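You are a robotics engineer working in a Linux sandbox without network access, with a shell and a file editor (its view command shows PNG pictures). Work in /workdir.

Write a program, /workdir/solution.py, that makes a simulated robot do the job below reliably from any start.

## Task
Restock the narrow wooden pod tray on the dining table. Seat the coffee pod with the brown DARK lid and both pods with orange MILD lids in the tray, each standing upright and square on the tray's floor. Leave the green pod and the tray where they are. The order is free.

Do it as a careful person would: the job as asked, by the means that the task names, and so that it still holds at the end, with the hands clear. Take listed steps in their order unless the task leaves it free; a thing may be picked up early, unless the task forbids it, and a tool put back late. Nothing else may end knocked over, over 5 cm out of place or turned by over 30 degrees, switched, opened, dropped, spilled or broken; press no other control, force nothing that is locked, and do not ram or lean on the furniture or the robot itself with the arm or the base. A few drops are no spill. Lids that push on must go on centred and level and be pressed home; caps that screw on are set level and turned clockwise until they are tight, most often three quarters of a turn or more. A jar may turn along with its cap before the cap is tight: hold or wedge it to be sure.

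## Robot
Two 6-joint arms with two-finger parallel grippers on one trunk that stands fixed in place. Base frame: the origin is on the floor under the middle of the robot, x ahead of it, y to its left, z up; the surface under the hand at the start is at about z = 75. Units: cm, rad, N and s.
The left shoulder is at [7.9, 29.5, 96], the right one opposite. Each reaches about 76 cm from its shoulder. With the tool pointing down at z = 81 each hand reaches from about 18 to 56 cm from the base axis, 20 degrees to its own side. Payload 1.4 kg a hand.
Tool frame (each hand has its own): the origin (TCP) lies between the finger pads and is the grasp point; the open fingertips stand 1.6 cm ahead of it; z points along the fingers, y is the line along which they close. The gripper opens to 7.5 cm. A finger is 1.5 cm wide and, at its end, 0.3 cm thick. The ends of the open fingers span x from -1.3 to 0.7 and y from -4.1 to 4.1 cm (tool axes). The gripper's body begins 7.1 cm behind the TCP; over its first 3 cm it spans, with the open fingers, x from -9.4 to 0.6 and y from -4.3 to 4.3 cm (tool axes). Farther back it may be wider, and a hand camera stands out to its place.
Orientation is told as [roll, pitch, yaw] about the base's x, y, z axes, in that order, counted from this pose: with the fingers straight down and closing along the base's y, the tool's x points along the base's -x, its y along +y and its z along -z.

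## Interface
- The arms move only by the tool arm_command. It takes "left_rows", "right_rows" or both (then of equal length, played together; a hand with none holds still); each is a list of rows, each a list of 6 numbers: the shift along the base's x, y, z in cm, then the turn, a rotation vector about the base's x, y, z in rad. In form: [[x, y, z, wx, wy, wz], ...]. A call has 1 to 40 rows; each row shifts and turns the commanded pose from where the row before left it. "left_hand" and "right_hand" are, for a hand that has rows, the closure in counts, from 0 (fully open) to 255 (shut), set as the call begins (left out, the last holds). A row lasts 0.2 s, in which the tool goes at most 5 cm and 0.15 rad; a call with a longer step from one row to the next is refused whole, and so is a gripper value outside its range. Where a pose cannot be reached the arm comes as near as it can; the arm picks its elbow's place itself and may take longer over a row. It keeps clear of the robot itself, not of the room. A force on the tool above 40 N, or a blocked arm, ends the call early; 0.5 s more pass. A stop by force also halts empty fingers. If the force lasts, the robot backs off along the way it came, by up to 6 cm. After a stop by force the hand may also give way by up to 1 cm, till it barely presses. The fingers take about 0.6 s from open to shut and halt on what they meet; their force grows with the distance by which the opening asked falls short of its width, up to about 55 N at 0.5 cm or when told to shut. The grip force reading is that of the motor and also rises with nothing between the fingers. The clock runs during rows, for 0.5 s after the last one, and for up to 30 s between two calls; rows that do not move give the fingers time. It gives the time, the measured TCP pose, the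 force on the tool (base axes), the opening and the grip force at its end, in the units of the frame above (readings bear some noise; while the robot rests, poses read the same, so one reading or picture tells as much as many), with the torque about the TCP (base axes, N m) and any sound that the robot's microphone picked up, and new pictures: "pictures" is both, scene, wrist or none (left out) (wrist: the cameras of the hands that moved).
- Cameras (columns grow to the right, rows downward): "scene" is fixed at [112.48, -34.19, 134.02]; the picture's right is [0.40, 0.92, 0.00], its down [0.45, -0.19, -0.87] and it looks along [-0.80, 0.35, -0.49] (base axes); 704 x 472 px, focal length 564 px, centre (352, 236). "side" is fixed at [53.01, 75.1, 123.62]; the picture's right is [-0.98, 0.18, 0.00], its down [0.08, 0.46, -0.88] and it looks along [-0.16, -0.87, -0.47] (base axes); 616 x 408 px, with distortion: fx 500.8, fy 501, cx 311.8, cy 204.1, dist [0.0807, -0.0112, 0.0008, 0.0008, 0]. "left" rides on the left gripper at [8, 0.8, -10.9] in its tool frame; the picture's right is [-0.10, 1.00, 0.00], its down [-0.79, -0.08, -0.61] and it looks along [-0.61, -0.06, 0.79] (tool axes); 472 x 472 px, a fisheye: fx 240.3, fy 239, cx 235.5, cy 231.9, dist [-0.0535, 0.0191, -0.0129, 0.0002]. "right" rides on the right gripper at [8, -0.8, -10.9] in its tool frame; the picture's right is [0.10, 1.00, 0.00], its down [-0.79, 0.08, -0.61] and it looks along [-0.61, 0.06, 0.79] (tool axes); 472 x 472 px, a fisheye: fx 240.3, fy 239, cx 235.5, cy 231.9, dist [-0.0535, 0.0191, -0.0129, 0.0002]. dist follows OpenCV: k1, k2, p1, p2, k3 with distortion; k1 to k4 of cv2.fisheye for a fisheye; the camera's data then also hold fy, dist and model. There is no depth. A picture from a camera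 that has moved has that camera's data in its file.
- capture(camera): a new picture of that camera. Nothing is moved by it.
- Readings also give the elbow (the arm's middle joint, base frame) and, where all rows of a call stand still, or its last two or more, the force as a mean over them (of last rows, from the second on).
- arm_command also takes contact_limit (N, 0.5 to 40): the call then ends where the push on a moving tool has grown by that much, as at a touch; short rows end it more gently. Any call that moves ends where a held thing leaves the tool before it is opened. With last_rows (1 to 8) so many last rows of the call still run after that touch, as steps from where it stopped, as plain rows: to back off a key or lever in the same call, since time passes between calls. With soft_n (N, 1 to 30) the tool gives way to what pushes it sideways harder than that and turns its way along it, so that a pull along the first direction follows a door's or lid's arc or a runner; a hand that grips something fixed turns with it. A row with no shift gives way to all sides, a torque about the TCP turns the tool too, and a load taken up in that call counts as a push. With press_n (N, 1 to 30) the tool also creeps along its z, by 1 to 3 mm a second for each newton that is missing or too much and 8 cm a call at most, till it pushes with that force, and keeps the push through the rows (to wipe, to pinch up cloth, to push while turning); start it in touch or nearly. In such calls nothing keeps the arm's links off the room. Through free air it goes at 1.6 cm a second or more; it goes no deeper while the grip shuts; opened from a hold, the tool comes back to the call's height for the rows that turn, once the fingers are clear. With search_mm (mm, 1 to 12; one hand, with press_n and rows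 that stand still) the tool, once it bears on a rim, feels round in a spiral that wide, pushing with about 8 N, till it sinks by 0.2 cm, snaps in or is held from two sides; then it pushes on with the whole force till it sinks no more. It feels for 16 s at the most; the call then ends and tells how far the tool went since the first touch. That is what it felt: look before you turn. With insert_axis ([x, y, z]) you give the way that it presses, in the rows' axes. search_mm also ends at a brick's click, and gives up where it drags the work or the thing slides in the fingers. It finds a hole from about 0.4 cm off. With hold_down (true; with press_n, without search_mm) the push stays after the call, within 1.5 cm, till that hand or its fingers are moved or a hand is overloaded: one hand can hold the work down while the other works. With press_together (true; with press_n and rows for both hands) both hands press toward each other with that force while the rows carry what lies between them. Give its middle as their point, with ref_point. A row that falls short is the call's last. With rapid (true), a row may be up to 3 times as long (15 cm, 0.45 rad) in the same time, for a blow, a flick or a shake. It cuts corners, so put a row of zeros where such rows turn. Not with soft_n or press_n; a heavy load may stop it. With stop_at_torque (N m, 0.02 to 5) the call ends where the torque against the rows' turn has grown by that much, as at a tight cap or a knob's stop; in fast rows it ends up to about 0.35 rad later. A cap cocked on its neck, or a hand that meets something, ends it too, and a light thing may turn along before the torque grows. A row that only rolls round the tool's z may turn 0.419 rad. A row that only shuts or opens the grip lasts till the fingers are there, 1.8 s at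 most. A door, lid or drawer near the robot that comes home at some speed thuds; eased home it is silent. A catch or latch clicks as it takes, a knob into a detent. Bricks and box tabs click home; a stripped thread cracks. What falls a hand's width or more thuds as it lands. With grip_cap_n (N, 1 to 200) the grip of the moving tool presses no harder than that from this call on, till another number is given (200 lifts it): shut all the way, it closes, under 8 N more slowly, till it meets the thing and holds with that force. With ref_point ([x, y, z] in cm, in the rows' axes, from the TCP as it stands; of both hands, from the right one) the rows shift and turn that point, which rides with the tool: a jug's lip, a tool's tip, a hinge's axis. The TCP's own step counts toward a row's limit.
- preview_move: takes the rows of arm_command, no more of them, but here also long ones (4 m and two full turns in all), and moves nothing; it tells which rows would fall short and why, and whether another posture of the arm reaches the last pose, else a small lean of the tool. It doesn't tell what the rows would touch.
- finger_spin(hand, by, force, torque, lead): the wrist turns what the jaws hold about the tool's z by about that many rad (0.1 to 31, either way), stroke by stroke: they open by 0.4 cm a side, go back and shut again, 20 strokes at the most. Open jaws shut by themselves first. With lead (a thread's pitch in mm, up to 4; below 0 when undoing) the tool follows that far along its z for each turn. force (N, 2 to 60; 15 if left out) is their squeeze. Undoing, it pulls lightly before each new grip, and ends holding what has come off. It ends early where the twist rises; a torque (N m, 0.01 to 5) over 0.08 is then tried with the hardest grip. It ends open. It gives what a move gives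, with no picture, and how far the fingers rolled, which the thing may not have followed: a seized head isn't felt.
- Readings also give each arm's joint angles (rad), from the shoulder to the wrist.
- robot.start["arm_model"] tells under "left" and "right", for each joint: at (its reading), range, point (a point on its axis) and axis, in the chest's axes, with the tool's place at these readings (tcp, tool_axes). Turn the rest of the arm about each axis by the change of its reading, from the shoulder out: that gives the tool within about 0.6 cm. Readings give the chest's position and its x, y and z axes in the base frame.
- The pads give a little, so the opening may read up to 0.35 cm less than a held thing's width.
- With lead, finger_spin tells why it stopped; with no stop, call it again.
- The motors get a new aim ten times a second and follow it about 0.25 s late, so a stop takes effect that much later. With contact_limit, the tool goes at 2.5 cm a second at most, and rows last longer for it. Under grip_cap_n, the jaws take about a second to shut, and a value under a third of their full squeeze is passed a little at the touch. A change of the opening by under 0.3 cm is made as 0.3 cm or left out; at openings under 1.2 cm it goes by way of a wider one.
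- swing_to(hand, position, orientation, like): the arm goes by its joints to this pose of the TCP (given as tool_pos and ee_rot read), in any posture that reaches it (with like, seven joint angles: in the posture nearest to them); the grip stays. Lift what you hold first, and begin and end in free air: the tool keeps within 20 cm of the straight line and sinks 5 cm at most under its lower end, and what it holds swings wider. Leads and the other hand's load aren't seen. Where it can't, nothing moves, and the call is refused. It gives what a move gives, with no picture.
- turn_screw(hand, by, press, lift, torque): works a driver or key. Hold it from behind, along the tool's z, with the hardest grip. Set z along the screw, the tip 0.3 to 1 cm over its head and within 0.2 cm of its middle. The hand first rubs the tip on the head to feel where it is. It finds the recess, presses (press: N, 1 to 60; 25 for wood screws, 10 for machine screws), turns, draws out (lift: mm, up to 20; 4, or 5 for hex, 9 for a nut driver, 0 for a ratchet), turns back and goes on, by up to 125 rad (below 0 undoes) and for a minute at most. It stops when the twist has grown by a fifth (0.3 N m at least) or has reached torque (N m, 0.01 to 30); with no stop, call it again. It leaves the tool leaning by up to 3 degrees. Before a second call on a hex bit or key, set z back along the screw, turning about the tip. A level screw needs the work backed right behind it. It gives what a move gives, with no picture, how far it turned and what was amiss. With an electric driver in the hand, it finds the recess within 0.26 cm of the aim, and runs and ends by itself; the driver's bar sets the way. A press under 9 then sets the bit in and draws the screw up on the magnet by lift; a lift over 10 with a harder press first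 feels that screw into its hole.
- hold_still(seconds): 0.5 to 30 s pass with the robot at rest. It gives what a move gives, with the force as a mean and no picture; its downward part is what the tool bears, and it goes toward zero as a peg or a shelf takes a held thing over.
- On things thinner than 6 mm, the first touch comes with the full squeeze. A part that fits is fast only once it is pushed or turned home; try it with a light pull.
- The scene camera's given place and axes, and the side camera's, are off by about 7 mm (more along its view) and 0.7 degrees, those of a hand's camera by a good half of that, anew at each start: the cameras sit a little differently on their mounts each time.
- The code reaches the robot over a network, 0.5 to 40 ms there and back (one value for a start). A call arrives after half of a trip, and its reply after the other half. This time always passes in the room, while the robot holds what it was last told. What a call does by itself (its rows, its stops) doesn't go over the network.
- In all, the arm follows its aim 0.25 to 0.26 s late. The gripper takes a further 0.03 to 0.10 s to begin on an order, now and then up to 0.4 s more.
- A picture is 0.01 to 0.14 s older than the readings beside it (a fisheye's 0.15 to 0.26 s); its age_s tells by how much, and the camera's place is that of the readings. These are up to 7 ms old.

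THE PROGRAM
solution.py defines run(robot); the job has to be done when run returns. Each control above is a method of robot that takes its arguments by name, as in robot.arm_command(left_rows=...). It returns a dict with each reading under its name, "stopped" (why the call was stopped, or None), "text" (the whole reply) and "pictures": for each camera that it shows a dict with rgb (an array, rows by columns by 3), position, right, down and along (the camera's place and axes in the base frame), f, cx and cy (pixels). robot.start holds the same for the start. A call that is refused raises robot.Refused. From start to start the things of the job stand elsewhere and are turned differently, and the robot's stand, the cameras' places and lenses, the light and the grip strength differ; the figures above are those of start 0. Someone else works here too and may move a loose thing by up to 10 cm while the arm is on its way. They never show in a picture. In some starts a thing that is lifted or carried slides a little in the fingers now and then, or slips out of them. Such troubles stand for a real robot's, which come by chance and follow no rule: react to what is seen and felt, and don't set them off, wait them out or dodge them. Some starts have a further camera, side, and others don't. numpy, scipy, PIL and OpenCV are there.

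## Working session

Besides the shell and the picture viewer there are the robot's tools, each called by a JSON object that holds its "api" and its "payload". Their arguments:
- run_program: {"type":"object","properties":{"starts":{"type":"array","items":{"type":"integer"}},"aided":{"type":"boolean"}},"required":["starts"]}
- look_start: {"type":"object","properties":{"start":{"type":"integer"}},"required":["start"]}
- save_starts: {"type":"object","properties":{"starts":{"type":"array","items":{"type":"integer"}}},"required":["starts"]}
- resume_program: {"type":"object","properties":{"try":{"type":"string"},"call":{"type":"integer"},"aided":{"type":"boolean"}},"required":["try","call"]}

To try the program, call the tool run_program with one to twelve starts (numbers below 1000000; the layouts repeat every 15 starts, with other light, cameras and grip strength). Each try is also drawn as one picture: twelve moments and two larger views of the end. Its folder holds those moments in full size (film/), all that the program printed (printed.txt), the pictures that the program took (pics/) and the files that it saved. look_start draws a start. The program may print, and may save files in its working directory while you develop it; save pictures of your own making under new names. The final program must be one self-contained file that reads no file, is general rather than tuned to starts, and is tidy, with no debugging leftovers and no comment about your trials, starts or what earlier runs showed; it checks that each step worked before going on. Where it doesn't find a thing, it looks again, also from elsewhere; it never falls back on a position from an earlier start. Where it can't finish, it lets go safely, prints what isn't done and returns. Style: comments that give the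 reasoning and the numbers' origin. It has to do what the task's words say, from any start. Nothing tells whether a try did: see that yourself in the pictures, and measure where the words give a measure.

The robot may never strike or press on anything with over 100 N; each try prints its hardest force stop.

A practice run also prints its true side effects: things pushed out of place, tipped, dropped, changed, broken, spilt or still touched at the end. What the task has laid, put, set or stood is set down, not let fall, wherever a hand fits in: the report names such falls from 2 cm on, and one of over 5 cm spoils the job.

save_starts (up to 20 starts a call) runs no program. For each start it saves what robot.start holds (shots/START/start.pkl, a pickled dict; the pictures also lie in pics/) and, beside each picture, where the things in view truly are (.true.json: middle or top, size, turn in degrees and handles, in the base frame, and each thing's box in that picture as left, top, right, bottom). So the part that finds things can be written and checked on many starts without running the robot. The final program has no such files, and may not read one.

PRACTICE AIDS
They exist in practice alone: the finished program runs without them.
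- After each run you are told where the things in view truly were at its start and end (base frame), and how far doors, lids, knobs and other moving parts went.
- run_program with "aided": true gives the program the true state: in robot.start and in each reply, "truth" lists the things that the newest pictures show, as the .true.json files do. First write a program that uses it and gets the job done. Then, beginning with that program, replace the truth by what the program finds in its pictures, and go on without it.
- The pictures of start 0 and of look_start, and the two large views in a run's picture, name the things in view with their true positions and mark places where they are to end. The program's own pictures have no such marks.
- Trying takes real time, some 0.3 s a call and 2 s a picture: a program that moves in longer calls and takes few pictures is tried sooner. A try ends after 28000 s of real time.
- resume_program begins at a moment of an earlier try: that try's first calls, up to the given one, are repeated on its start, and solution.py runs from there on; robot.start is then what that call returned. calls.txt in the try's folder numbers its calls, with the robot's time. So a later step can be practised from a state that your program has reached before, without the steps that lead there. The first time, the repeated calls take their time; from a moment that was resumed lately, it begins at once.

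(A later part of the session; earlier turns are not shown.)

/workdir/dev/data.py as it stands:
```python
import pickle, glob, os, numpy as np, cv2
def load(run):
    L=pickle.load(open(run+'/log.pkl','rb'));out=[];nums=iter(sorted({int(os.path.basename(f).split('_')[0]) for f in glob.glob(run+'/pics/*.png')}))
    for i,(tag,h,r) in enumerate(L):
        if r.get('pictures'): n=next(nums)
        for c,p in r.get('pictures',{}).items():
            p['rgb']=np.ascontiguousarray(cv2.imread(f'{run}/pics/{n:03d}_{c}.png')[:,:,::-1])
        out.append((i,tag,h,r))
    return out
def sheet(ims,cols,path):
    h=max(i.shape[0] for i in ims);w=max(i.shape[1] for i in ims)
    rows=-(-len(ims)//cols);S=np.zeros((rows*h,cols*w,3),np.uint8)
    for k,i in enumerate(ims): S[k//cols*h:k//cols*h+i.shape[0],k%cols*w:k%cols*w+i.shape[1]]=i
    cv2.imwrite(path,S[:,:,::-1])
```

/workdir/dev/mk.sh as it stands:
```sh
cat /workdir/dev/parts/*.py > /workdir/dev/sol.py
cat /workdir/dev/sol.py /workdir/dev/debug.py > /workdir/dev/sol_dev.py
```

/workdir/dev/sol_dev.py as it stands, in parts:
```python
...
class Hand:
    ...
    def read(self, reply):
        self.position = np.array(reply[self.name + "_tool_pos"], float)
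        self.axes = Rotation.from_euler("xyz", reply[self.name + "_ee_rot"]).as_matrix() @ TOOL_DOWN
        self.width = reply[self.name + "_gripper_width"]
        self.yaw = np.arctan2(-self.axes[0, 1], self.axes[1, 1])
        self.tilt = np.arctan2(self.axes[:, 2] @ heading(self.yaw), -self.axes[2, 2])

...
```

```bash
cd /workdir; cat dev/parts/50_plan.py dev/parts/60_job.py
```

```text
# --------------------------------------------------------------- the planning

# The tool's poses that are tried for each grip and set-down. A far place is only
# reached with the fingers leaning outward; past these tilts the hand meets the table.
YAWS, TILTS = np.radians(np.arange(-150, 151, 7.5)), np.radians(np.arange(-40, 56, 5))
POSE_YAW, POSE_TILT = (grid.ravel() for grid in np.meshgrid(YAWS, TILTS))
POSES = tool_axes(POSE_YAW, POSE_TILT)
SLOTS = np.linspace(-7.8, 7.8, 11)      # along the tray; the last leaves 1.6 cm to its end
SPACING = 5.6                           # the least between two pods' middles: 1 cm of air
HOVER = 10.0                            # a grip begins this far above its place

# grip and put are (yaw, tilt); seats tells whether the goal is in the tray.
Move = namedtuple("Move", "cost name pod goal grip put seats", defaults=[True])


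def joint_margin(name, position, axes):
    """How far the arm is from its limits at these poses, in rad or in tenths of the cm of stretch.

    The lengths and ranges are those of robot.start["arm_model"]: a swing about the
    vertical, shoulder, elbow and wrist in one plane, then a lean and a roll.
    """
    wrist = position - 16.63 * axes[..., 2] - 4.4 * axes[..., 0] - [6, 30 * SIDE[name], 96]
    swing = np.arctan2(wrist[..., 1], wrist[..., 0])
    rest = turn(-swing[..., None] * UP) @ axes @ TOOL_DOWN
    pitch, roll = np.arctan2(rest[..., 0, 2], rest[..., 2, 2]), np.arctan2(rest[..., 1, 0], rest[..., 1, 1])
    lean = np.arcsin(np.clip(rest[..., 1, 2], -1, 1))
    out = np.hypot(wrist[..., 0], wrist[..., 1]) - 2 + 7.4 * np.sin(pitch)
    up = wrist[..., 2] + 7.4 * np.cos(pitch)
    span, upper, fore = np.hypot(out, up), 26.4, 25.22
    shoulder = (np.pi / 2 - np.arctan2(up, out)
                - np.arccos(np.clip((upper ** 2 + span ** 2 - fore ** 2) / (2 * upper * span), -1, 1)))
    elbow = np.pi + 0.24 - np.arccos(np.clip((upper ** 2 + fore ** 2 - span ** 2) / (2 * upper * fore), -1, 1))
    return np.min([(upper + fore - span) / 10, shoulder + 1.53, 3.05 - elbow,
                   1.53 - abs(pitch + np.pi - shoulder - elbow), 1.53 - abs(lean), 2.05 - abs(roll)], 0)


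def hand_balls(width):
    """The hand at this opening as balls (x, y, z, radius) in the tool's frame."""
    balls = []
    for z in np.arange(1.6, -7.2, -0.87):       # the fingers widen and thicken toward the body
        back = np.interp(-z, [-1.6, 1, 3, 5, 5.7], [-1.1, -2.3, -3.8, -6, -8.5])
        thick = np.interp(-z, [-1.6, 5.7], [0.35, 2.3])
        balls += [(x, s * (width / 2 + y), z, 0) for x in np.linspace(back, 0.7, int(2 + (0.7 - back) / 1.3))
                  for s in (1, -1) for y in (0, thick)]
    balls += [(x, y, z, 0) for x in (-9.4, -4.4, 0.6) for y in (-4.3, -2, 0, 2, 4.3) for z in (-7.1, -10.1)]
    balls += [(x, 0, -11.7, 1) for x in (0, 2, 4, 6)] + [(8.7, 0, -11.8, 2.3)]      # the camera on its arm
    return np.array(balls + [(-4.4, 0, -12, 3), (-8.5, 0, -16.6, 4)])               # the motor, the wrist


def box_gap(points, half):
    """How far these points are from a box round the origin; below 0 inside it."""
    beyond = np.abs(points) - half
    return np.linalg.norm(np.maximum(beyond, 0), axis=-1) + np.minimum(beyond.max(-1), 0)


def lean_cost(angle):
    """A pod that is let go leaning rocks upright, from up to 35 degrees. Half of that is allowed."""
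    return np.where(np.abs(angle) < 0.3, 60 * angle ** 2, np.inf)


class Planner:
    """Chooses the order of the pods, their places, the hands and the tool's poses.

    The costs are rough weights: about 1 for a gap of 1.5 cm to something, or for
    a pose 2 cm from the end of the arm's reach.
    """

    def __init__(self, scene):
        self.scene, self.memo = scene, {}
        self.balls = {False: hand_balls(OPEN_WIDTH), True: hand_balls(RELEASE_WIDTH)}
        self.held = {}      # pod: (hand's name, the tilt at which it is upright)

    def remembered(self, method, *arguments):
        key = (method.__name__, *arguments)
        if key not in self.memo:
            self.memo[key] = method(*arguments)
        return self.memo[key]

    def reach_costs(self, name, site):
        """For each pose at this pod: how awkward it is for the arm."""
        position = site.origin - POSES @ GRIP
        margin = np.minimum(joint_margin(name, position, POSES),
                            joint_margin(name, position + HOVER * UP, POSES) + 0.1)
        outward = np.arctan2(site.origin[1] - 30 * SIDE[name], site.origin[0] - 6)
        cost = 15 * np.maximum(0.25 - margin, 0) + 0.6 * (POSE_YAW - outward) ** 2 + 3 * (POSE_TILT - 0.2) ** 2
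        return np.where(margin > 0.04, cost, np.inf)

    def gaps(self, site, putting, other):
        """For each pose at this pod: the hand's gap to another pod, or (None) to all else."""
        usable = np.isfinite(np.minimum(*(self.remembered(self.reach_costs, name, site) for name in SIDE)))
        balls = self.balls[putting]
        points = site.origin + np.einsum("nij,kj->nki", POSES[usable], balls[:, :3] - GRIP)
        slack = np.where(balls[:, 2] < -8, 1.0, 0.0)     # far from the fingers, errors of tilt count
        if other is not None:
            local = other.local(points) + POD_HEIGHT / 2 * UP
            gap = box_gap(np.stack([np.hypot(local[..., 0], local[..., 1]), local[..., 2]], -1),
                          [POD_RADIUS, POD_HEIGHT / 2]) - slack
        else:
            # Heights are known better than places, so less gap will do above the table.
            beam = box_gap(points - [5, 0, 81.5], [10.5, 44, 4]) - 0.5     # the robot's own
            gap = np.minimum(points[..., 2] - TABLE_Z + 1, beam)
            tray = self.scene.tray
            if tray is not None:
                wall = box_gap(tray.local(points) - TRAY_SIZE[2] / 2 * UP, TRAY_SIZE / 2) - slack
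                fingertips = putting & (balls[:, 2] > -3)       # GRIP keeps these above the wall
                gap = np.minimum(gap, np.where(fingertips, np.inf, wall + 0.5 * (not putting)))
        gaps = np.zeros(len(POSES))
        gaps[usable] = (gap - balls[:, 3]).min(-1)
        return gaps

    def pose_costs(self, name, site, putting, others):
        gap = np.min([self.remembered(self.gaps, site, putting, other) for other in (None, *others)], 0)
        crowding = np.where(gap > 0, np.maximum(2.5 - gap, 0) ** 2, np.inf)
        return self.remembered(self.reach_costs, name, site) + crowding

    def grips(self, name, pod, others):
        """For each tilt at the set-down: the cost of the best grip on this pod, and its pose."""
        if pod in self.held:
            holder, upright_at = self.held[pod]
            return lean_cost(TILTS - upright_at) + (0 if holder == name else np.inf), np.zeros(len(TILTS), int)
        axis = pod.axes[:, 2]
        upright_at = POSE_TILT + np.arctan2(heading(POSE_YAW) @ axis, axis[2])
        cost = self.pose_costs(name, pod, False, others) + lean_cost(POSES[:, :, 1] @ axis)
        cost = cost[:, None] + lean_cost(upright_at[:, None] - TILTS)
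        return cost.min(0), cost.argmin(0)

    def puts(self, name, goal, others):
        """For each tilt: the cost of the best set-down at this goal, and its yaw."""
        cost = self.pose_costs(name, goal, True, others).reshape(len(TILTS), -1)
        cost = cost + sum(0.5 * max(7.2 - apart(goal.origin, other.middle()), 0) ** 2 for other in others)
        return cost.min(1), YAWS[cost.argmin(1)]

    def choices(self, name, pod, goal, others):
        def near(site):     # no part of the hand is farther than 20 cm from the TCP
            return frozenset(other for other in others if apart(other.origin, site.origin) < 20)

        return (*self.remembered(self.grips, name, pod, near(pod)),
                *self.remembered(self.puts, name, goal, near(goal)))

    def direct(self, pod, goal, others, names=SIDE):
        """The best move that takes this pod to the goal in one grip."""
        moves = []
        for name in names:
            grip_cost, grip_pose, put_cost, put_yaw = self.choices(name, pod, goal, others)
            k = np.argmin(grip_cost + put_cost)
            moves.append(Move(grip_cost[k] + put_cost[k] + 0.01 * apart(pod.origin, goal.origin), name, pod, goal,
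                              (POSE_YAW[grip_pose[k]], POSE_TILT[grip_pose[k]]), (put_yaw[k], TILTS[k])))
        return min(moves, key=lambda move: move.cost)

    def relayed(self, pod, goal, others, names=SIDE):
        """A stand-in for two moves, with a halt on the table between them."""
        grip = min(self.choices(name, pod, goal, others)[0].min() for name in names)
        put = min(self.choices(name, pod, goal, others)[2].min() for name in SIDE)
        return Move(15 + grip + put, None, pod, goal, None, None)

    def halt(self, pod, goal, others, names):
        """The best move to a free spot on the table, from which the goal (if any) is in reach."""
        best, tray = (np.inf, None), self.scene.tray
        for x, y in itertools.product((36, 43, 50), np.arange(-32, 33, 8)):
            spot = Pod([x, y, TABLE_Z + POD_HEIGHT], "warm")
            if (any(apart(spot.origin, other.middle()) < 8 for other in others)
                    or tray is not None and box_gap(tray.local(spot.origin)[:2], TRAY_SIZE[:2] / 2) < 5):
                continue
            move = self.direct(pod, spot, others, names)._replace(seats=False)
            if move.cost < best[0]:
                cost = move.cost + (min(self.direct(spot, goal, others).cost, 50) if goal is not None else 0)
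                best = min(best, (cost, move), key=lambda pair: pair[0])
        return best[1]

    def next_move(self, first=None, names=SIDE):
        """The first move of the best plan for all loose pods (None if there is none).

        first and names hold it to one pod and one hand.
        """
        scene = self.scene
        loose = [pod for pod in scene.loose() if pod is not first] + ([first] if first is not None else [])
        staying = [pod for pod in scene.pods if pod not in loose]
        slots = [Pod(scene.tray.world(np.array([x, 0, TRAY_FLOOR + POD_HEIGHT])), "warm")
                 for x in (SLOTS if scene.tray is not None else ())]
        best = (np.inf, None, None)
        for order in itertools.permutations(loose):
            if first not in (None, order[0]):
                continue
            for goals in itertools.permutations(slots, len(order)):
                around = [[*staying, *order[n + 1:], *goals[:n]] for n in range(len(order))]
                if any(apart(goal.origin, other.middle()) < SPACING
                       for goal, others in zip(goals, around) for other in others):
                    continue
                moves = [min((way(pod, goal, others, names if pod is order[0] else SIDE)
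                              for way in (self.direct, self.relayed)), key=lambda move: move.cost)
                         for pod, goal, others in zip(order, goals, around)]
                # A later pod that is out of reach must not hold up the others.
                cost = moves[0].cost + sum(min(move.cost, 100) for move in moves[1:])
                if cost < best[0]:
                    best = (cost, moves[0], around[0])
        _, move, others = best
        if move is None:
            return self.halt(first, None, staying + loose[:-1], names) if first in self.held else None
        return move if move.name is not None else self.halt(move.pod, move.goal, others, names)


# -------------------------------------------------------------------- the job

# Further places for a hand's camera (x, y, z, yaw, tilt; mirrored on the right).
LOOKOUTS = ((42.0, 14.0, 98.0, -0.5, 0.1), (34.0, 22.0, 98.0, 0.0, -0.1), (48.0, 36.0, 98.0, -0.9, 0.1))
# A descent halts at these heights, and goes to each only if it is no farther off
# sideways than this. Fingertips pass a rim, and a foot the tray's wall, at about
# 2 cm, with 1.4 and 1.3 cm to spare; the way down takes up the error as well.
LEVELS = ((9.0, np.inf), (6.0, 2.0), (3.2, 1.5), (1.4, 0.9), (0.0, 0.7))


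def descend(hand, pose, way_left, sideways, deeper):
    """Steer the hand down to a place, by way_left(): the shift still to go, as seen now.

    It may end off by so much sideways, and by so much too deep.
    """
    lag = np.zeros(3)
    for halts in range(14):
        way = way_left()
        height, off = -way[2], np.hypot(way[0], way[1])
        # Friction makes the last millimetres a matter of luck, so don't insist for ever.
        ease = 0.05 * max(halts - 6, 0)
        if -deeper - ease < height < 0.35 + ease and off < sideways + ease:
            return
        # Go down about half of the height at a time: a stretched arm may overshoot by 2 cm.
        level = min([z for z, allowed in LEVELS if off < allowed and z > 0.45 * height - 1.2], default=LEVELS[0][0])
        aim = hand.position + way + level * UP
        hand.go(aim, *pose, 0.5 + level / 4)
        # Below the lids, more lag than friction gives means that the hand bears on something.
        lag = lag + aim - hand.position if level < POD_HEIGHT else np.zeros(3)
        if lag[2] < -3.2 or np.hypot(lag[0], lag[1]) > 1.8:
            hand.shift(-lag, 1.0)
            raise Setback(f"the {hand.name} hand met something on its way down")
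    raise Setback(f"the {hand.name} hand did not settle at its place")


def touch_down(hand, way_left):
    """Lower the held pod till it stands, then take the push off, lest the hand sink as it opens."""
    push = 0.0
    while push < 3.2:
        before = hand.position[2]
        hand.shift(-0.45 * UP, 0.25)
        sunk = before - hand.position[2]
        push += 0.45 - sunk
        # A hand that stalls may only be taking up friction, so the view has to agree.
        # On the tray's wall, the pod would be 1.5 cm too high.
        way = way_left()
        if way[2] > 2.0:
            break
        if sunk < 0.2 and -way[2] < (0.45 if push < 1.5 else 1.0):
            hand.shift(max(push, 0.1) * UP, 0.5)
            return way
    hand.shift(max(push, 0.1) * UP, 0.5)
    raise Setback("the pod did not come to stand")


class Job:
    def __init__(self, robot):
        self.robot = robot
        self.hands = {name: Hand(robot, name) for name in SIDE}
        self.scene = Scene(None, [])

    def wanted(self):
        """How many pods of each colour there are, other than in a hand."""
        return {**WANTED, "warm": WANTED["warm"] - sum(hand.load is not None for hand in self.hands.values())}

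    def survey(self):
        """Map the table anew. Where something is missing, clear the view and look from elsewhere."""
        def fixed_views():
            return [View(self.robot.capture(camera=name)["pictures"][name])
                    for name in ("scene", "side") if name in self.robot.start["pictures"]]

        def rounds():
            hands = list(self.hands.values())
            yield fixed_views() + [hand.view() for hand in hands]
            moved = [hand for hand in hands if not hand.parked]
            for hand in moved:
                hand.park()
            if moved:
                yield fixed_views() + [hand.view() for hand in moved]
            for lookout, hand in itertools.product(LOOKOUTS, hands):
                hand.visit(*lookout)
                views = fixed_views() + [hand.view()]
                hand.park()
                yield views

        scenes = []
        for count, views in enumerate(rounds()):
            scenes += [look(view) for view in views]
            self.scene = merge(scenes, self.wanted())
            # The green pod only has to be avoided, so it is not sought for long.
            if (self.scene.tray is not None and len(self.scene.coloured("warm")) == self.wanted()["warm"]
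                    and (self.scene.coloured("green") or count >= 3)):
                return

    def refresh(self, view):
        """Bring the map up to date from one close view, and give what that view shows."""
        seen = look(view, self.scene)
        for thing in self.scene.pods + ([self.scene.tray] if self.scene.tray is not None else []):
            thing.weight = 2.0      # less than any clear sighting, more than a far or grazing one
        self.scene = merge([seen, self.scene], self.wanted())
        return seen

    def pick(self, move):
        hand = self.hands[move.name]
        for other in self.hands.values():
            if other is not hand:
                other.park()
        hand.rise()
        hand.go(move.pod.origin - tool_axes(*move.grip) @ GRIP + HOVER * UP, *move.grip, 4.0)
        view = hand.view()
        pod = self.refresh(view).nearest(move.pod, 4.5)
        mapped = pod and self.scene.nearest(pod, 3.0)
        if mapped is None:
            raise Setback("the pod is not where it was")
        if mapped in self.scene.seated():
            return
        move = Planner(self.scene).next_move(mapped, [hand.name])
        if move is None:
            raise Setback("seen from close by, the pod cannot be taken this way")
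        if np.abs(np.subtract(move.grip, (hand.yaw, hand.tilt))).max() > 0.15:
            hand.go(pod.origin - tool_axes(*move.grip) @ GRIP + HOVER * UP, *move.grip, 4.0)

        pod = WholePod(pod.origin, "warm", pod.axes)
        tracker = Tracker(view, pod, (0.4, 0.4, 0.02, 0, 0, 0), view.fingers)

        def way_left():
            before, view = pod.origin, hand.view()
            tracker.update(view, view.fingers)
            if pod.support() < 0.5 or apart(pod.origin, before) > 2.0:
                raise Setback("the pod has moved")
            position, axes = view.corrected(hand.position, hand.axes)
            return pod.origin - axes @ GRIP - position

        descend(hand, move.grip, way_left, sideways=0.35, deeper=0.3)
        hand.fix = tracker.view.fix
        # The fingers centre the pod between them.
        position, axes = tracker.view.corrected(hand.position, hand.axes)
        load = Pod((pod.origin - position) @ axes * [1, 0, 1], "warm", axes.T @ pod.axes)
        hand.set_opening(0.0)
        if not hand.grips_pod():
            raise Setback("the grip missed the pod")
        hand.load = load
        self.scene.pods.remove(mapped)

    def plan_put(self, hand, view):
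        """The move that sets down the held pod."""
        pod, planner = hand.carried(view), Planner(self.scene)
        axis = pod.axes[:, 2]
        planner.held[pod] = (hand.name, hand.tilt + np.arctan2(axis @ heading(hand.yaw), axis[2]))
        move = planner.next_move(pod, [hand.name])
        if move is None:
            raise Setback("there is no place in reach for the held pod")
        return move

    def carry(self, hand):
        """Bring the held pod near its place. Gives the move, and what the hand sees there.

        The tray may have been moved and the pod may have slid, so the place is
        chosen again after each look, till a look bears the last choice out.
        """
        view = hand.view()
        hand.held_pod(view)
        move = self.plan_put(hand, view)
        for misses in range(4):
            # A hand that leans far looks past the place under it, so it stands back to look.
            back = 14 * max(move.put[1] - 0.35, 0) + 3 * misses
            stand = move.goal.origin - tool_axes(*move.put) @ hand.load.origin - back * heading(move.put[0])
            hand.go(np.r_[stand[:2], hand.clear_z()], *move.put, 2.5)
            view = hand.view()
            view.hide(hand.held_pod(view).corners(0.4))
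            seen = self.refresh(view)
            earlier, move = move, self.plan_put(hand, view)
            if (apart(move.goal.origin, earlier.goal.origin) < 3.5 and (seen.tray is not None or not move.seats)
                    and np.abs(np.subtract(move.put, earlier.put)).max() < 0.3):
                return move, seen
        self.survey()
        raise Setback("the place for the pod is not in sight")

    def put(self, hand):
        move, seen = self.carry(hand)
        goal, tray = move.goal.foot(), seen.tray

        def unknown(view):
            for other in self.scene.pods:
                view.hide(other.corners(0.5))
            return view.hidden

        if move.seats:
            # The place is kept in the tray's own frame, on its middle line.
            slot = np.array([(goal - self.scene.tray.origin) @ tray.axes[:, 0], 0, TRAY_FLOOR])
            tray.doubt[:2] = 1.0
            tracker = Tracker(seen.view, tray, (0.15, 0.15, 0, 0, 0, 0.01), unknown(seen.view))

        def way_left():
            view = hand.view()
            view.fix = view.expected = tracker.view.fix if move.seats else seen.view.fix
            view.hide(hand.held_pod(view).corners(0.4))
            if move.seats:
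                tracker.update(view, unknown(view))
                if tray.in_sight.sum() > 10 and tray.support() < 0.55:
                    raise Setback("the tray has moved")
            pod = hand.carried(view)
            lowest = pod.foot() - FOOT_RADIUS * np.sin(pod.lean()) * UP
            return (tray.world(slot) if move.seats else goal) - lowest

        # Sideways corrections end just above the floor, where they drag nothing.
        descend(hand, move.put, lambda: way_left() + 0.6 * UP, sideways=0.45, deeper=0.9)
        way = touch_down(hand, way_left)
        if np.hypot(way[0], way[1]) > 1.1:      # the foot has 1.35 cm to the wall
            raise Setback("the pod came down off its place")
        hand.load = None
        hand.set_opening(RELEASE_WIDTH)

    def back_off(self):
        """After a setback: empty hands open, and all go up into free air."""
        for hand in self.hands.values():
            if hand.load is not None and not hand.grips_pod():
                hand.load = None
            if hand.load is None and hand.width < RELEASE_WIDTH - 0.3:
                hand.set_opening(RELEASE_WIDTH)
            hand.rise()
            if hand.load is None and hand.width < OPEN_WIDTH - 0.3:
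                hand.set_opening(OPEN_WIDTH)

    def step(self):
        """Do what is next. Gives False when there is nothing more that can be done."""
        self.back_off()
        for hand in self.hands.values():
            if hand.load is not None:
                self.put(hand)
                return True
        self.survey()
        move = Planner(self.scene).next_move() if self.scene.loose() else None
        if move is not None:
            self.pick(move)
            return True
        # The last word is with a look from clear hands.
        busy = [hand for hand in self.hands.values() if not hand.parked]
        for hand in busy:
            hand.park()
        return bool(busy)

    def run(self):
        for hand in self.hands.values():
            hand.park()
        for _ in range(30):
            try:
                if not self.step():
                    break
            except (Setback, self.robot.Refused) as setback:
                print("Setback:", setback)
        seated = len(self.scene.seated())
        print("Done: all three pods stand in the tray." if seated == WANTED["warm"] else
              f"Not done: {seated} of the three pods were seen standing in the tray.")


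def run(robot):
    Job(robot).run()
```

```bash
cd /workdir; cat dev/debug.py dev/replay.py dev/t.sh dev/edit.py dev/rep.py
```

```text
# ---- development log
import pickle as _pickle, traceback as _tb
class _Recorder:
    def __init__(s,robot):
        s._r=robot;s.start=robot.start;s.Refused=robot.Refused;s.log=[('start',{},s._strip(robot.start))]
    def _strip(s,r): return {k:({c:{a:b for a,b in v[c].items() if a!='rgb'} for c in v} if k=='pictures' else v) for k,v in r.items()}
    def __getattr__(s,n):
        def call(**kw):
            try: r=getattr(s._r,n)(**kw)
            except s.Refused as e:
                s.log.append((n,kw,{'refused':str(e)}));raise
            s.log.append((n,kw,s._strip(r)));return r
        return call
_run=run
def run(robot):
    rec=_Recorder(robot)
    try: _run(rec)
    finally: _pickle.dump(rec.log,open('log.pkl','wb'))
import sys,os,glob,pickle,json;sys.path.insert(0,'/workdir/dev')
import numpy as np,cv2
from data import sheet
import importlib.util
np.set_printoptions(precision=2,suppress=True,linewidth=200)
def module(path):
    sp=importlib.util.spec_from_file_location('m',path);m=importlib.util.module_from_spec(sp);sp.loader.exec_module(m);return m
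def load(run,rgb=True):
    L=pickle.load(open(run+'/log.pkl','rb'));nums=iter(sorted({int(os.path.basename(f).split('_')[0]) for f in glob.glob(run+'/pics/*.png')}))
    for n,kw,r in L:
        if r.get('pictures'):
            k=next(nums)
            for c,p in r['pictures'].items():
                p['file']=f'{run}/pics/{k:03d}_{c}.png'
                if rgb: p['rgb']=np.ascontiguousarray(cv2.imread(p['file'])[:,:,::-1])
    return L
class End(BaseException): pass
class Fake:
    class Refused(Exception): pass
    def __init__(s,L,cb=None): s.L=L;s.i=0;s.start=L[0][2];s.cb=cb;s.truth={}
    def __getattr__(s,n):
        def call(**kw):
            s.i+=1
            if s.i>=len(s.L): raise End('log ends')
            m,k,r=s.L[s.i]
            if m!=n or set(k)!=set(kw) or k.get('camera')!=kw.get('camera'): raise End(f'diverged at {s.i}: {m} {list(k)} vs {n} {list(kw)}')
            if 'refused' in r: raise s.Refused(r['refused'])
            if s.cb: s.cb(s.i,n,k,r)
            return r
        return call
def draw(v,things,label=''):
    im=v.lens['rgb'].copy()
    for t in things:
        if t is None: continue
        pts=t.outline(t.local(v.eye()))[0];ok=t.on_edge if len(t.on_edge)==len(pts) else np.ones(len(pts),bool)
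        for u,o in zip(v.project(t.world(pts)),ok):
            if np.isfinite(u).all() and abs(u).max()<2000: cv2.circle(im,tuple(np.round(u).astype(int).tolist()),1,(0,0,255) if o else (255,0,0),-1)
    cv2.putText(im,label,(5,20),0,.6,(255,0,255),2);return im
def trace(run,lo=0,hi=9999,code=None,quiet=False):
    """replay with prints; returns pictures with overlays by call number"""
    M=module(code or (run+'/solution.py' if os.path.exists(run+'/solution.py') else '/workdir/dev/sol.py'));L=load(run);views={};out=[]
    def say(*a):
        if lo<=rb.i<=hi and not quiet: print(rb.i,*a)
    def cb(i,n,k,r):
        if n=='arm_command':
            h='left' if 'left_rows' in k else 'right';d=np.sum(k[h+'_rows'],0)[:3];p=np.array(r[h+'_tool_pos']);old=last.get(h,p);last[h]=p
            say(h[0],'cmd',d,'got',p-old,'at',p,'F',r[h+'_force'],'w',r[h+'_gripper_width'],r['stopped'] or '')
        for t in r.get('truth',[]) if r.get('pictures') else []:
            if 'tray' in t['name']:
                c=np.array(t.get('centre',t.get('top'))[:2]);o=rb.truth.get('tray')
                if o is not None and np.linalg.norm(c-o[0])>.15: say('   TRUE tray moved',o,c,t['yaw'])
                rb.truth['tray']=(c,t['yaw'])
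    last={};rb=Fake(L,cb)
    fit0,look0,desc0,nm0=M.fit,M.look,M.descend,M.Planner.next_move
    def note(v,things):
        views.setdefault(rb.i if not hasattr(v,'call') else v.call,(v,{}))[1].update({id(t):t for t in things if t is not None})
    init0=M.View.__init__
    def init(s,*a,**k): init0(s,*a,**k);s.call=rb.i;note(s,[])
    M.View.__init__=init
    depth=[0]
    def look(v,*a,**k):
        depth[0]+=1;s=look0(v,*a,**k);depth[0]-=1;note(v,s.pods+[s.tray])
        say('   look',v.call,'fix',v.fix*[57.3,57.3,1],'tray',s.tray and (s.tray.origin[:2],round(np.degrees(s.tray.yaw())),round(s.tray.support(),2)),*[f'{p.colour[0]}{p.origin[:2]}'+(f'L{np.degrees(p.lean()):.0f}' if p.lean()>.02 else '') for p in s.pods]);return s
    def fit(v,things,*a,**k):
        res=fit0(v,things,*a,**k)
        if not depth[0] and not isinstance(things[0],M.Fingers):
            note(v,things);t=things[0];say('      fit',type(t).__name__,t.origin,f'sup {t.support():.2f} n {t.on_edge.sum()} lean {np.degrees(np.arccos(min(t.axes[2,2],1))):.0f} fix',v.fix*[57.3,57.3,1])
        return res
    def nm(s,*a,**k):
        m=nm0(s,*a,**k);say('   plan',m and (m.name,round(m.cost,1),m.pod.origin,m.goal.origin,np.degrees([*m.grip,*m.put]).round()));return m
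    M.look=look;M.fit=fit;M.Planner.next_move=nm;M.print=lambda *a:say('PRINT',*a)
    try: M.run(rb) if not hasattr(M,'_run') else M._run(rb)
    except End as e: print('END',e)
    return M,L,views
if __name__=='__main__':
    a=sys.argv;M,L,views=trace(a[1],int(a[2]),int(a[3]))
    if len(a)>4:
        ims=[draw(views[int(i)][0],views[int(i)][1].values(),i) for i in a[4].split(',')];sheet(ims,3,'/workdir/dev/m0.png')
OMP_NUM_THREADS=1 python3 /workdir/dev/replay.py "$@" | sed 's/np.float64//g;s/array//g;s/(\[/[/g;s/\])/]/g;s/  */ /g;s/\[ /[/g' | cut -c1-170
P={k:f'/workdir/dev/parts/{v}.py' for k,v in dict(D='10_head',V='20_view',T='30_things',S='35_scene',H='40_hand',P='50_plan',J='60_job').items()}
def sub(k,a,b):
    s=open(P[k]).read();assert s.count(a)==1,(k,a,s.count(a));open(P[k],'w').write(s.replace(a,b))
def between(k,a,z,b):
    """replace from a up to (not including) z; z None = to the end"""
    s=open(P[k]).read();assert s.count(a)==1,(k,a,s.count(a));i=s.index(a);j=len(s) if z is None else s.index(z,i+1);open(P[k],'w').write(s[:i]+b+s[j:])
import pickle,numpy as np
np.set_printoptions(precision=2,suppress=True,linewidth=200)
R=pickle.load(open('dev/rows.pkl','rb'));print('dt',np.mean([r['dt'] for r in R]),max(r['dt'] for r in R))
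for kind in('fixed','hand'):
    for tag in('start','park','high','near','over','low','up'):
        Q=[r for r in R if r['tag']==tag and (r['cam'] in('scene','side'))==(kind=='fixed')]
        if not Q: continue
        e=np.array([np.linalg.norm(p[2]) for r in Q for p in r['pods']]);te=np.array([[np.linalg.norm(r['tray'][0]),abs(r['tray'][1]),r['tray'][2]] for r in Q if r['tray']])
        print(kind,tag,len(Q),'pods',len(e),'err',np.percentile(e,[50,90,100]),'>4:',(e>4).sum(),'miss',sum(len(r['miss']) for r in Q),'| tray',len(te),np.percentile(te[:,:2],[50,100],axis=0).T.ravel(),te[:,2].min().round(2),'fix',np.std([r['fix']*[57.3,57.3,1] for r in Q],0))
```

```bash
cd /workdir; sh dev/mk.sh; cp dev/sol_dev.py solution.py; python3 -c "import ast;ast.parse(open('solution.py').read())"
```

```text
(no output)
```

{"api": "run_program", "payload": {"starts": [25,19,23,28], "aided": true}}

```text
start 25: the program ran to its end; ended at 258 s after 253 calls; force stops 0; side effects: none; picture: runs/006_start25/film.png
truly, at the start (base frame, cm): dark coffee pod middle [37.3, -17.6, 77.3], turned 21.0 degrees; pod tray top [47.7, -9.1, 75.5], turned 180.0 degrees; mild coffee pod middle [48.4, 14.1, 77.3], turned 155.0 degrees; mild coffee pod middle [66.5, -3.1, 77.3], turned 59.0 degrees; pod tray middle [47.7, -9.1, 76.0], turned 180.0 degrees; decaf coffee pod middle [60.0, -26.5, 77.3], turned 90.0 degrees
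truly, at the end (base frame, cm): dark coffee pod middle [47.7, -9.2, 77.8], turned -9.0 degrees; pod tray top [47.7, -9.1, 75.5], turned 180.0 degrees; mild coffee pod middle [40.1, -9.7, 77.8], turned 124.0 degrees; mild coffee pod middle [56.0, -9.0, 77.8], turned 103.0 degrees; decaf coffee pod middle [60.0, -26.5, 77.3], turned 90.0 degrees; pod tray middle [47.7, -9.1, 76.0], turned 180.0 degrees
Setback: the pod has moved
Setback: the pod has moved
Setback: the pod has moved
Setback: the pod has moved
Setback: the pod has moved
Done: all three pods stand in the tray.

start 19: the program ran to its end; ended at 128 s after 135 calls; force stops 0; side effects: none; picture: runs/006_start19/film.png
truly, at the start (base frame, cm): dark coffee pod middle [42.5, -18.0, 77.3], turned 16.0 degrees; pod tray top [40.3, -0.2, 75.5], turned -47.0 degrees; mild coffee pod middle [41.0, 21.7, 77.3], turned -178.0 degrees; mild coffee pod middle [61.6, 15.4, 77.3], turned -149.0 degrees; pod tray middle [40.3, -0.2, 76.0], turned -47.0 degrees; decaf coffee pod middle [55.0, -21.8, 77.3], turned 90.0 degrees
truly, at the end (base frame, cm): dark coffee pod middle [45.7, -5.8, 77.8], turned 31.0 degrees; pod tray top [40.3, -0.2, 75.5], turned -47.0 degrees; mild coffee pod middle [35.1, 5.4, 77.8], turned 167.0 degrees; mild coffee pod middle [40.3, -0.3, 77.8], turned -172.0 degrees; decaf coffee pod middle [55.0, -21.8, 77.3], turned 90.0 degrees; pod tray middle [40.3, -0.2, 76.0], turned -47.0 degrees
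Setback: the pod has moved
Done: all three pods stand in the tray.

start 23: the program ran to its end; ended at 122 s after 134 calls; force stops 0; side effects: none; picture: runs/006_start23/film.png
truly, at the start (base frame, cm): dark coffee pod middle [55.0, -22.4, 77.3], turned -19.0 degrees; pod tray top [52.2, -3.6, 75.5], turned 162.0 degrees; mild coffee pod middle [62.1, 21.2, 77.3], turned 53.0 degrees; mild coffee pod middle [63.5, 9.5, 77.3], turned -103.0 degrees; pod tray middle [52.2, -3.6, 76.0], turned 162.0 degrees
truly, at the end (base frame, cm): dark coffee pod middle [60.5, -5.9, 77.8], turned -21.0 degrees; pod tray top [52.2, -3.6, 75.5], turned 162.0 degrees; mild coffee pod middle [45.2, -1.6, 77.8], turned 23.0 degrees; mild coffee pod middle [52.7, -4.1, 77.8], turned -117.0 degrees; decaf coffee pod middle [63.7, -18.0, 77.3], turned 90.0 degrees
Done: all three pods stand in the tray.

start 28: the program ran to its end; ended at 116 s after 124 calls; force stops 0; side effects: none; picture: runs/006_start28/film.png
truly, at the start (base frame, cm): dark coffee pod middle [35.6, -18.2, 77.3], turned -46.0 degrees; pod tray top [42.3, 1.3, 75.5], turned -2.0 degrees; mild coffee pod middle [30.3, 12.2, 77.3], turned 109.0 degrees; mild coffee pod middle [44.5, 21.5, 77.3], turned -167.0 degrees; pod tray middle [42.3, 1.3, 76.0], turned -2.0 degrees; decaf coffee pod middle [55.0, -18.0, 77.3], turned 90.0 degrees
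truly, at the end (base frame, cm): dark coffee pod middle [42.2, 1.5, 77.8], turned -31.0 degrees; pod tray top [42.3, 1.3, 75.5], turned -2.0 degrees; mild coffee pod middle [34.6, 1.5, 77.8], turned 101.0 degrees; mild coffee pod middle [50.5, 0.5, 77.8], turned 178.0 degrees; decaf coffee pod middle [55.0, -18.0, 77.3], turned 90.0 degrees; pod tray middle [42.3, 1.3, 76.0], turned -2.0 degrees
Done: all three pods stand in the tray.
```

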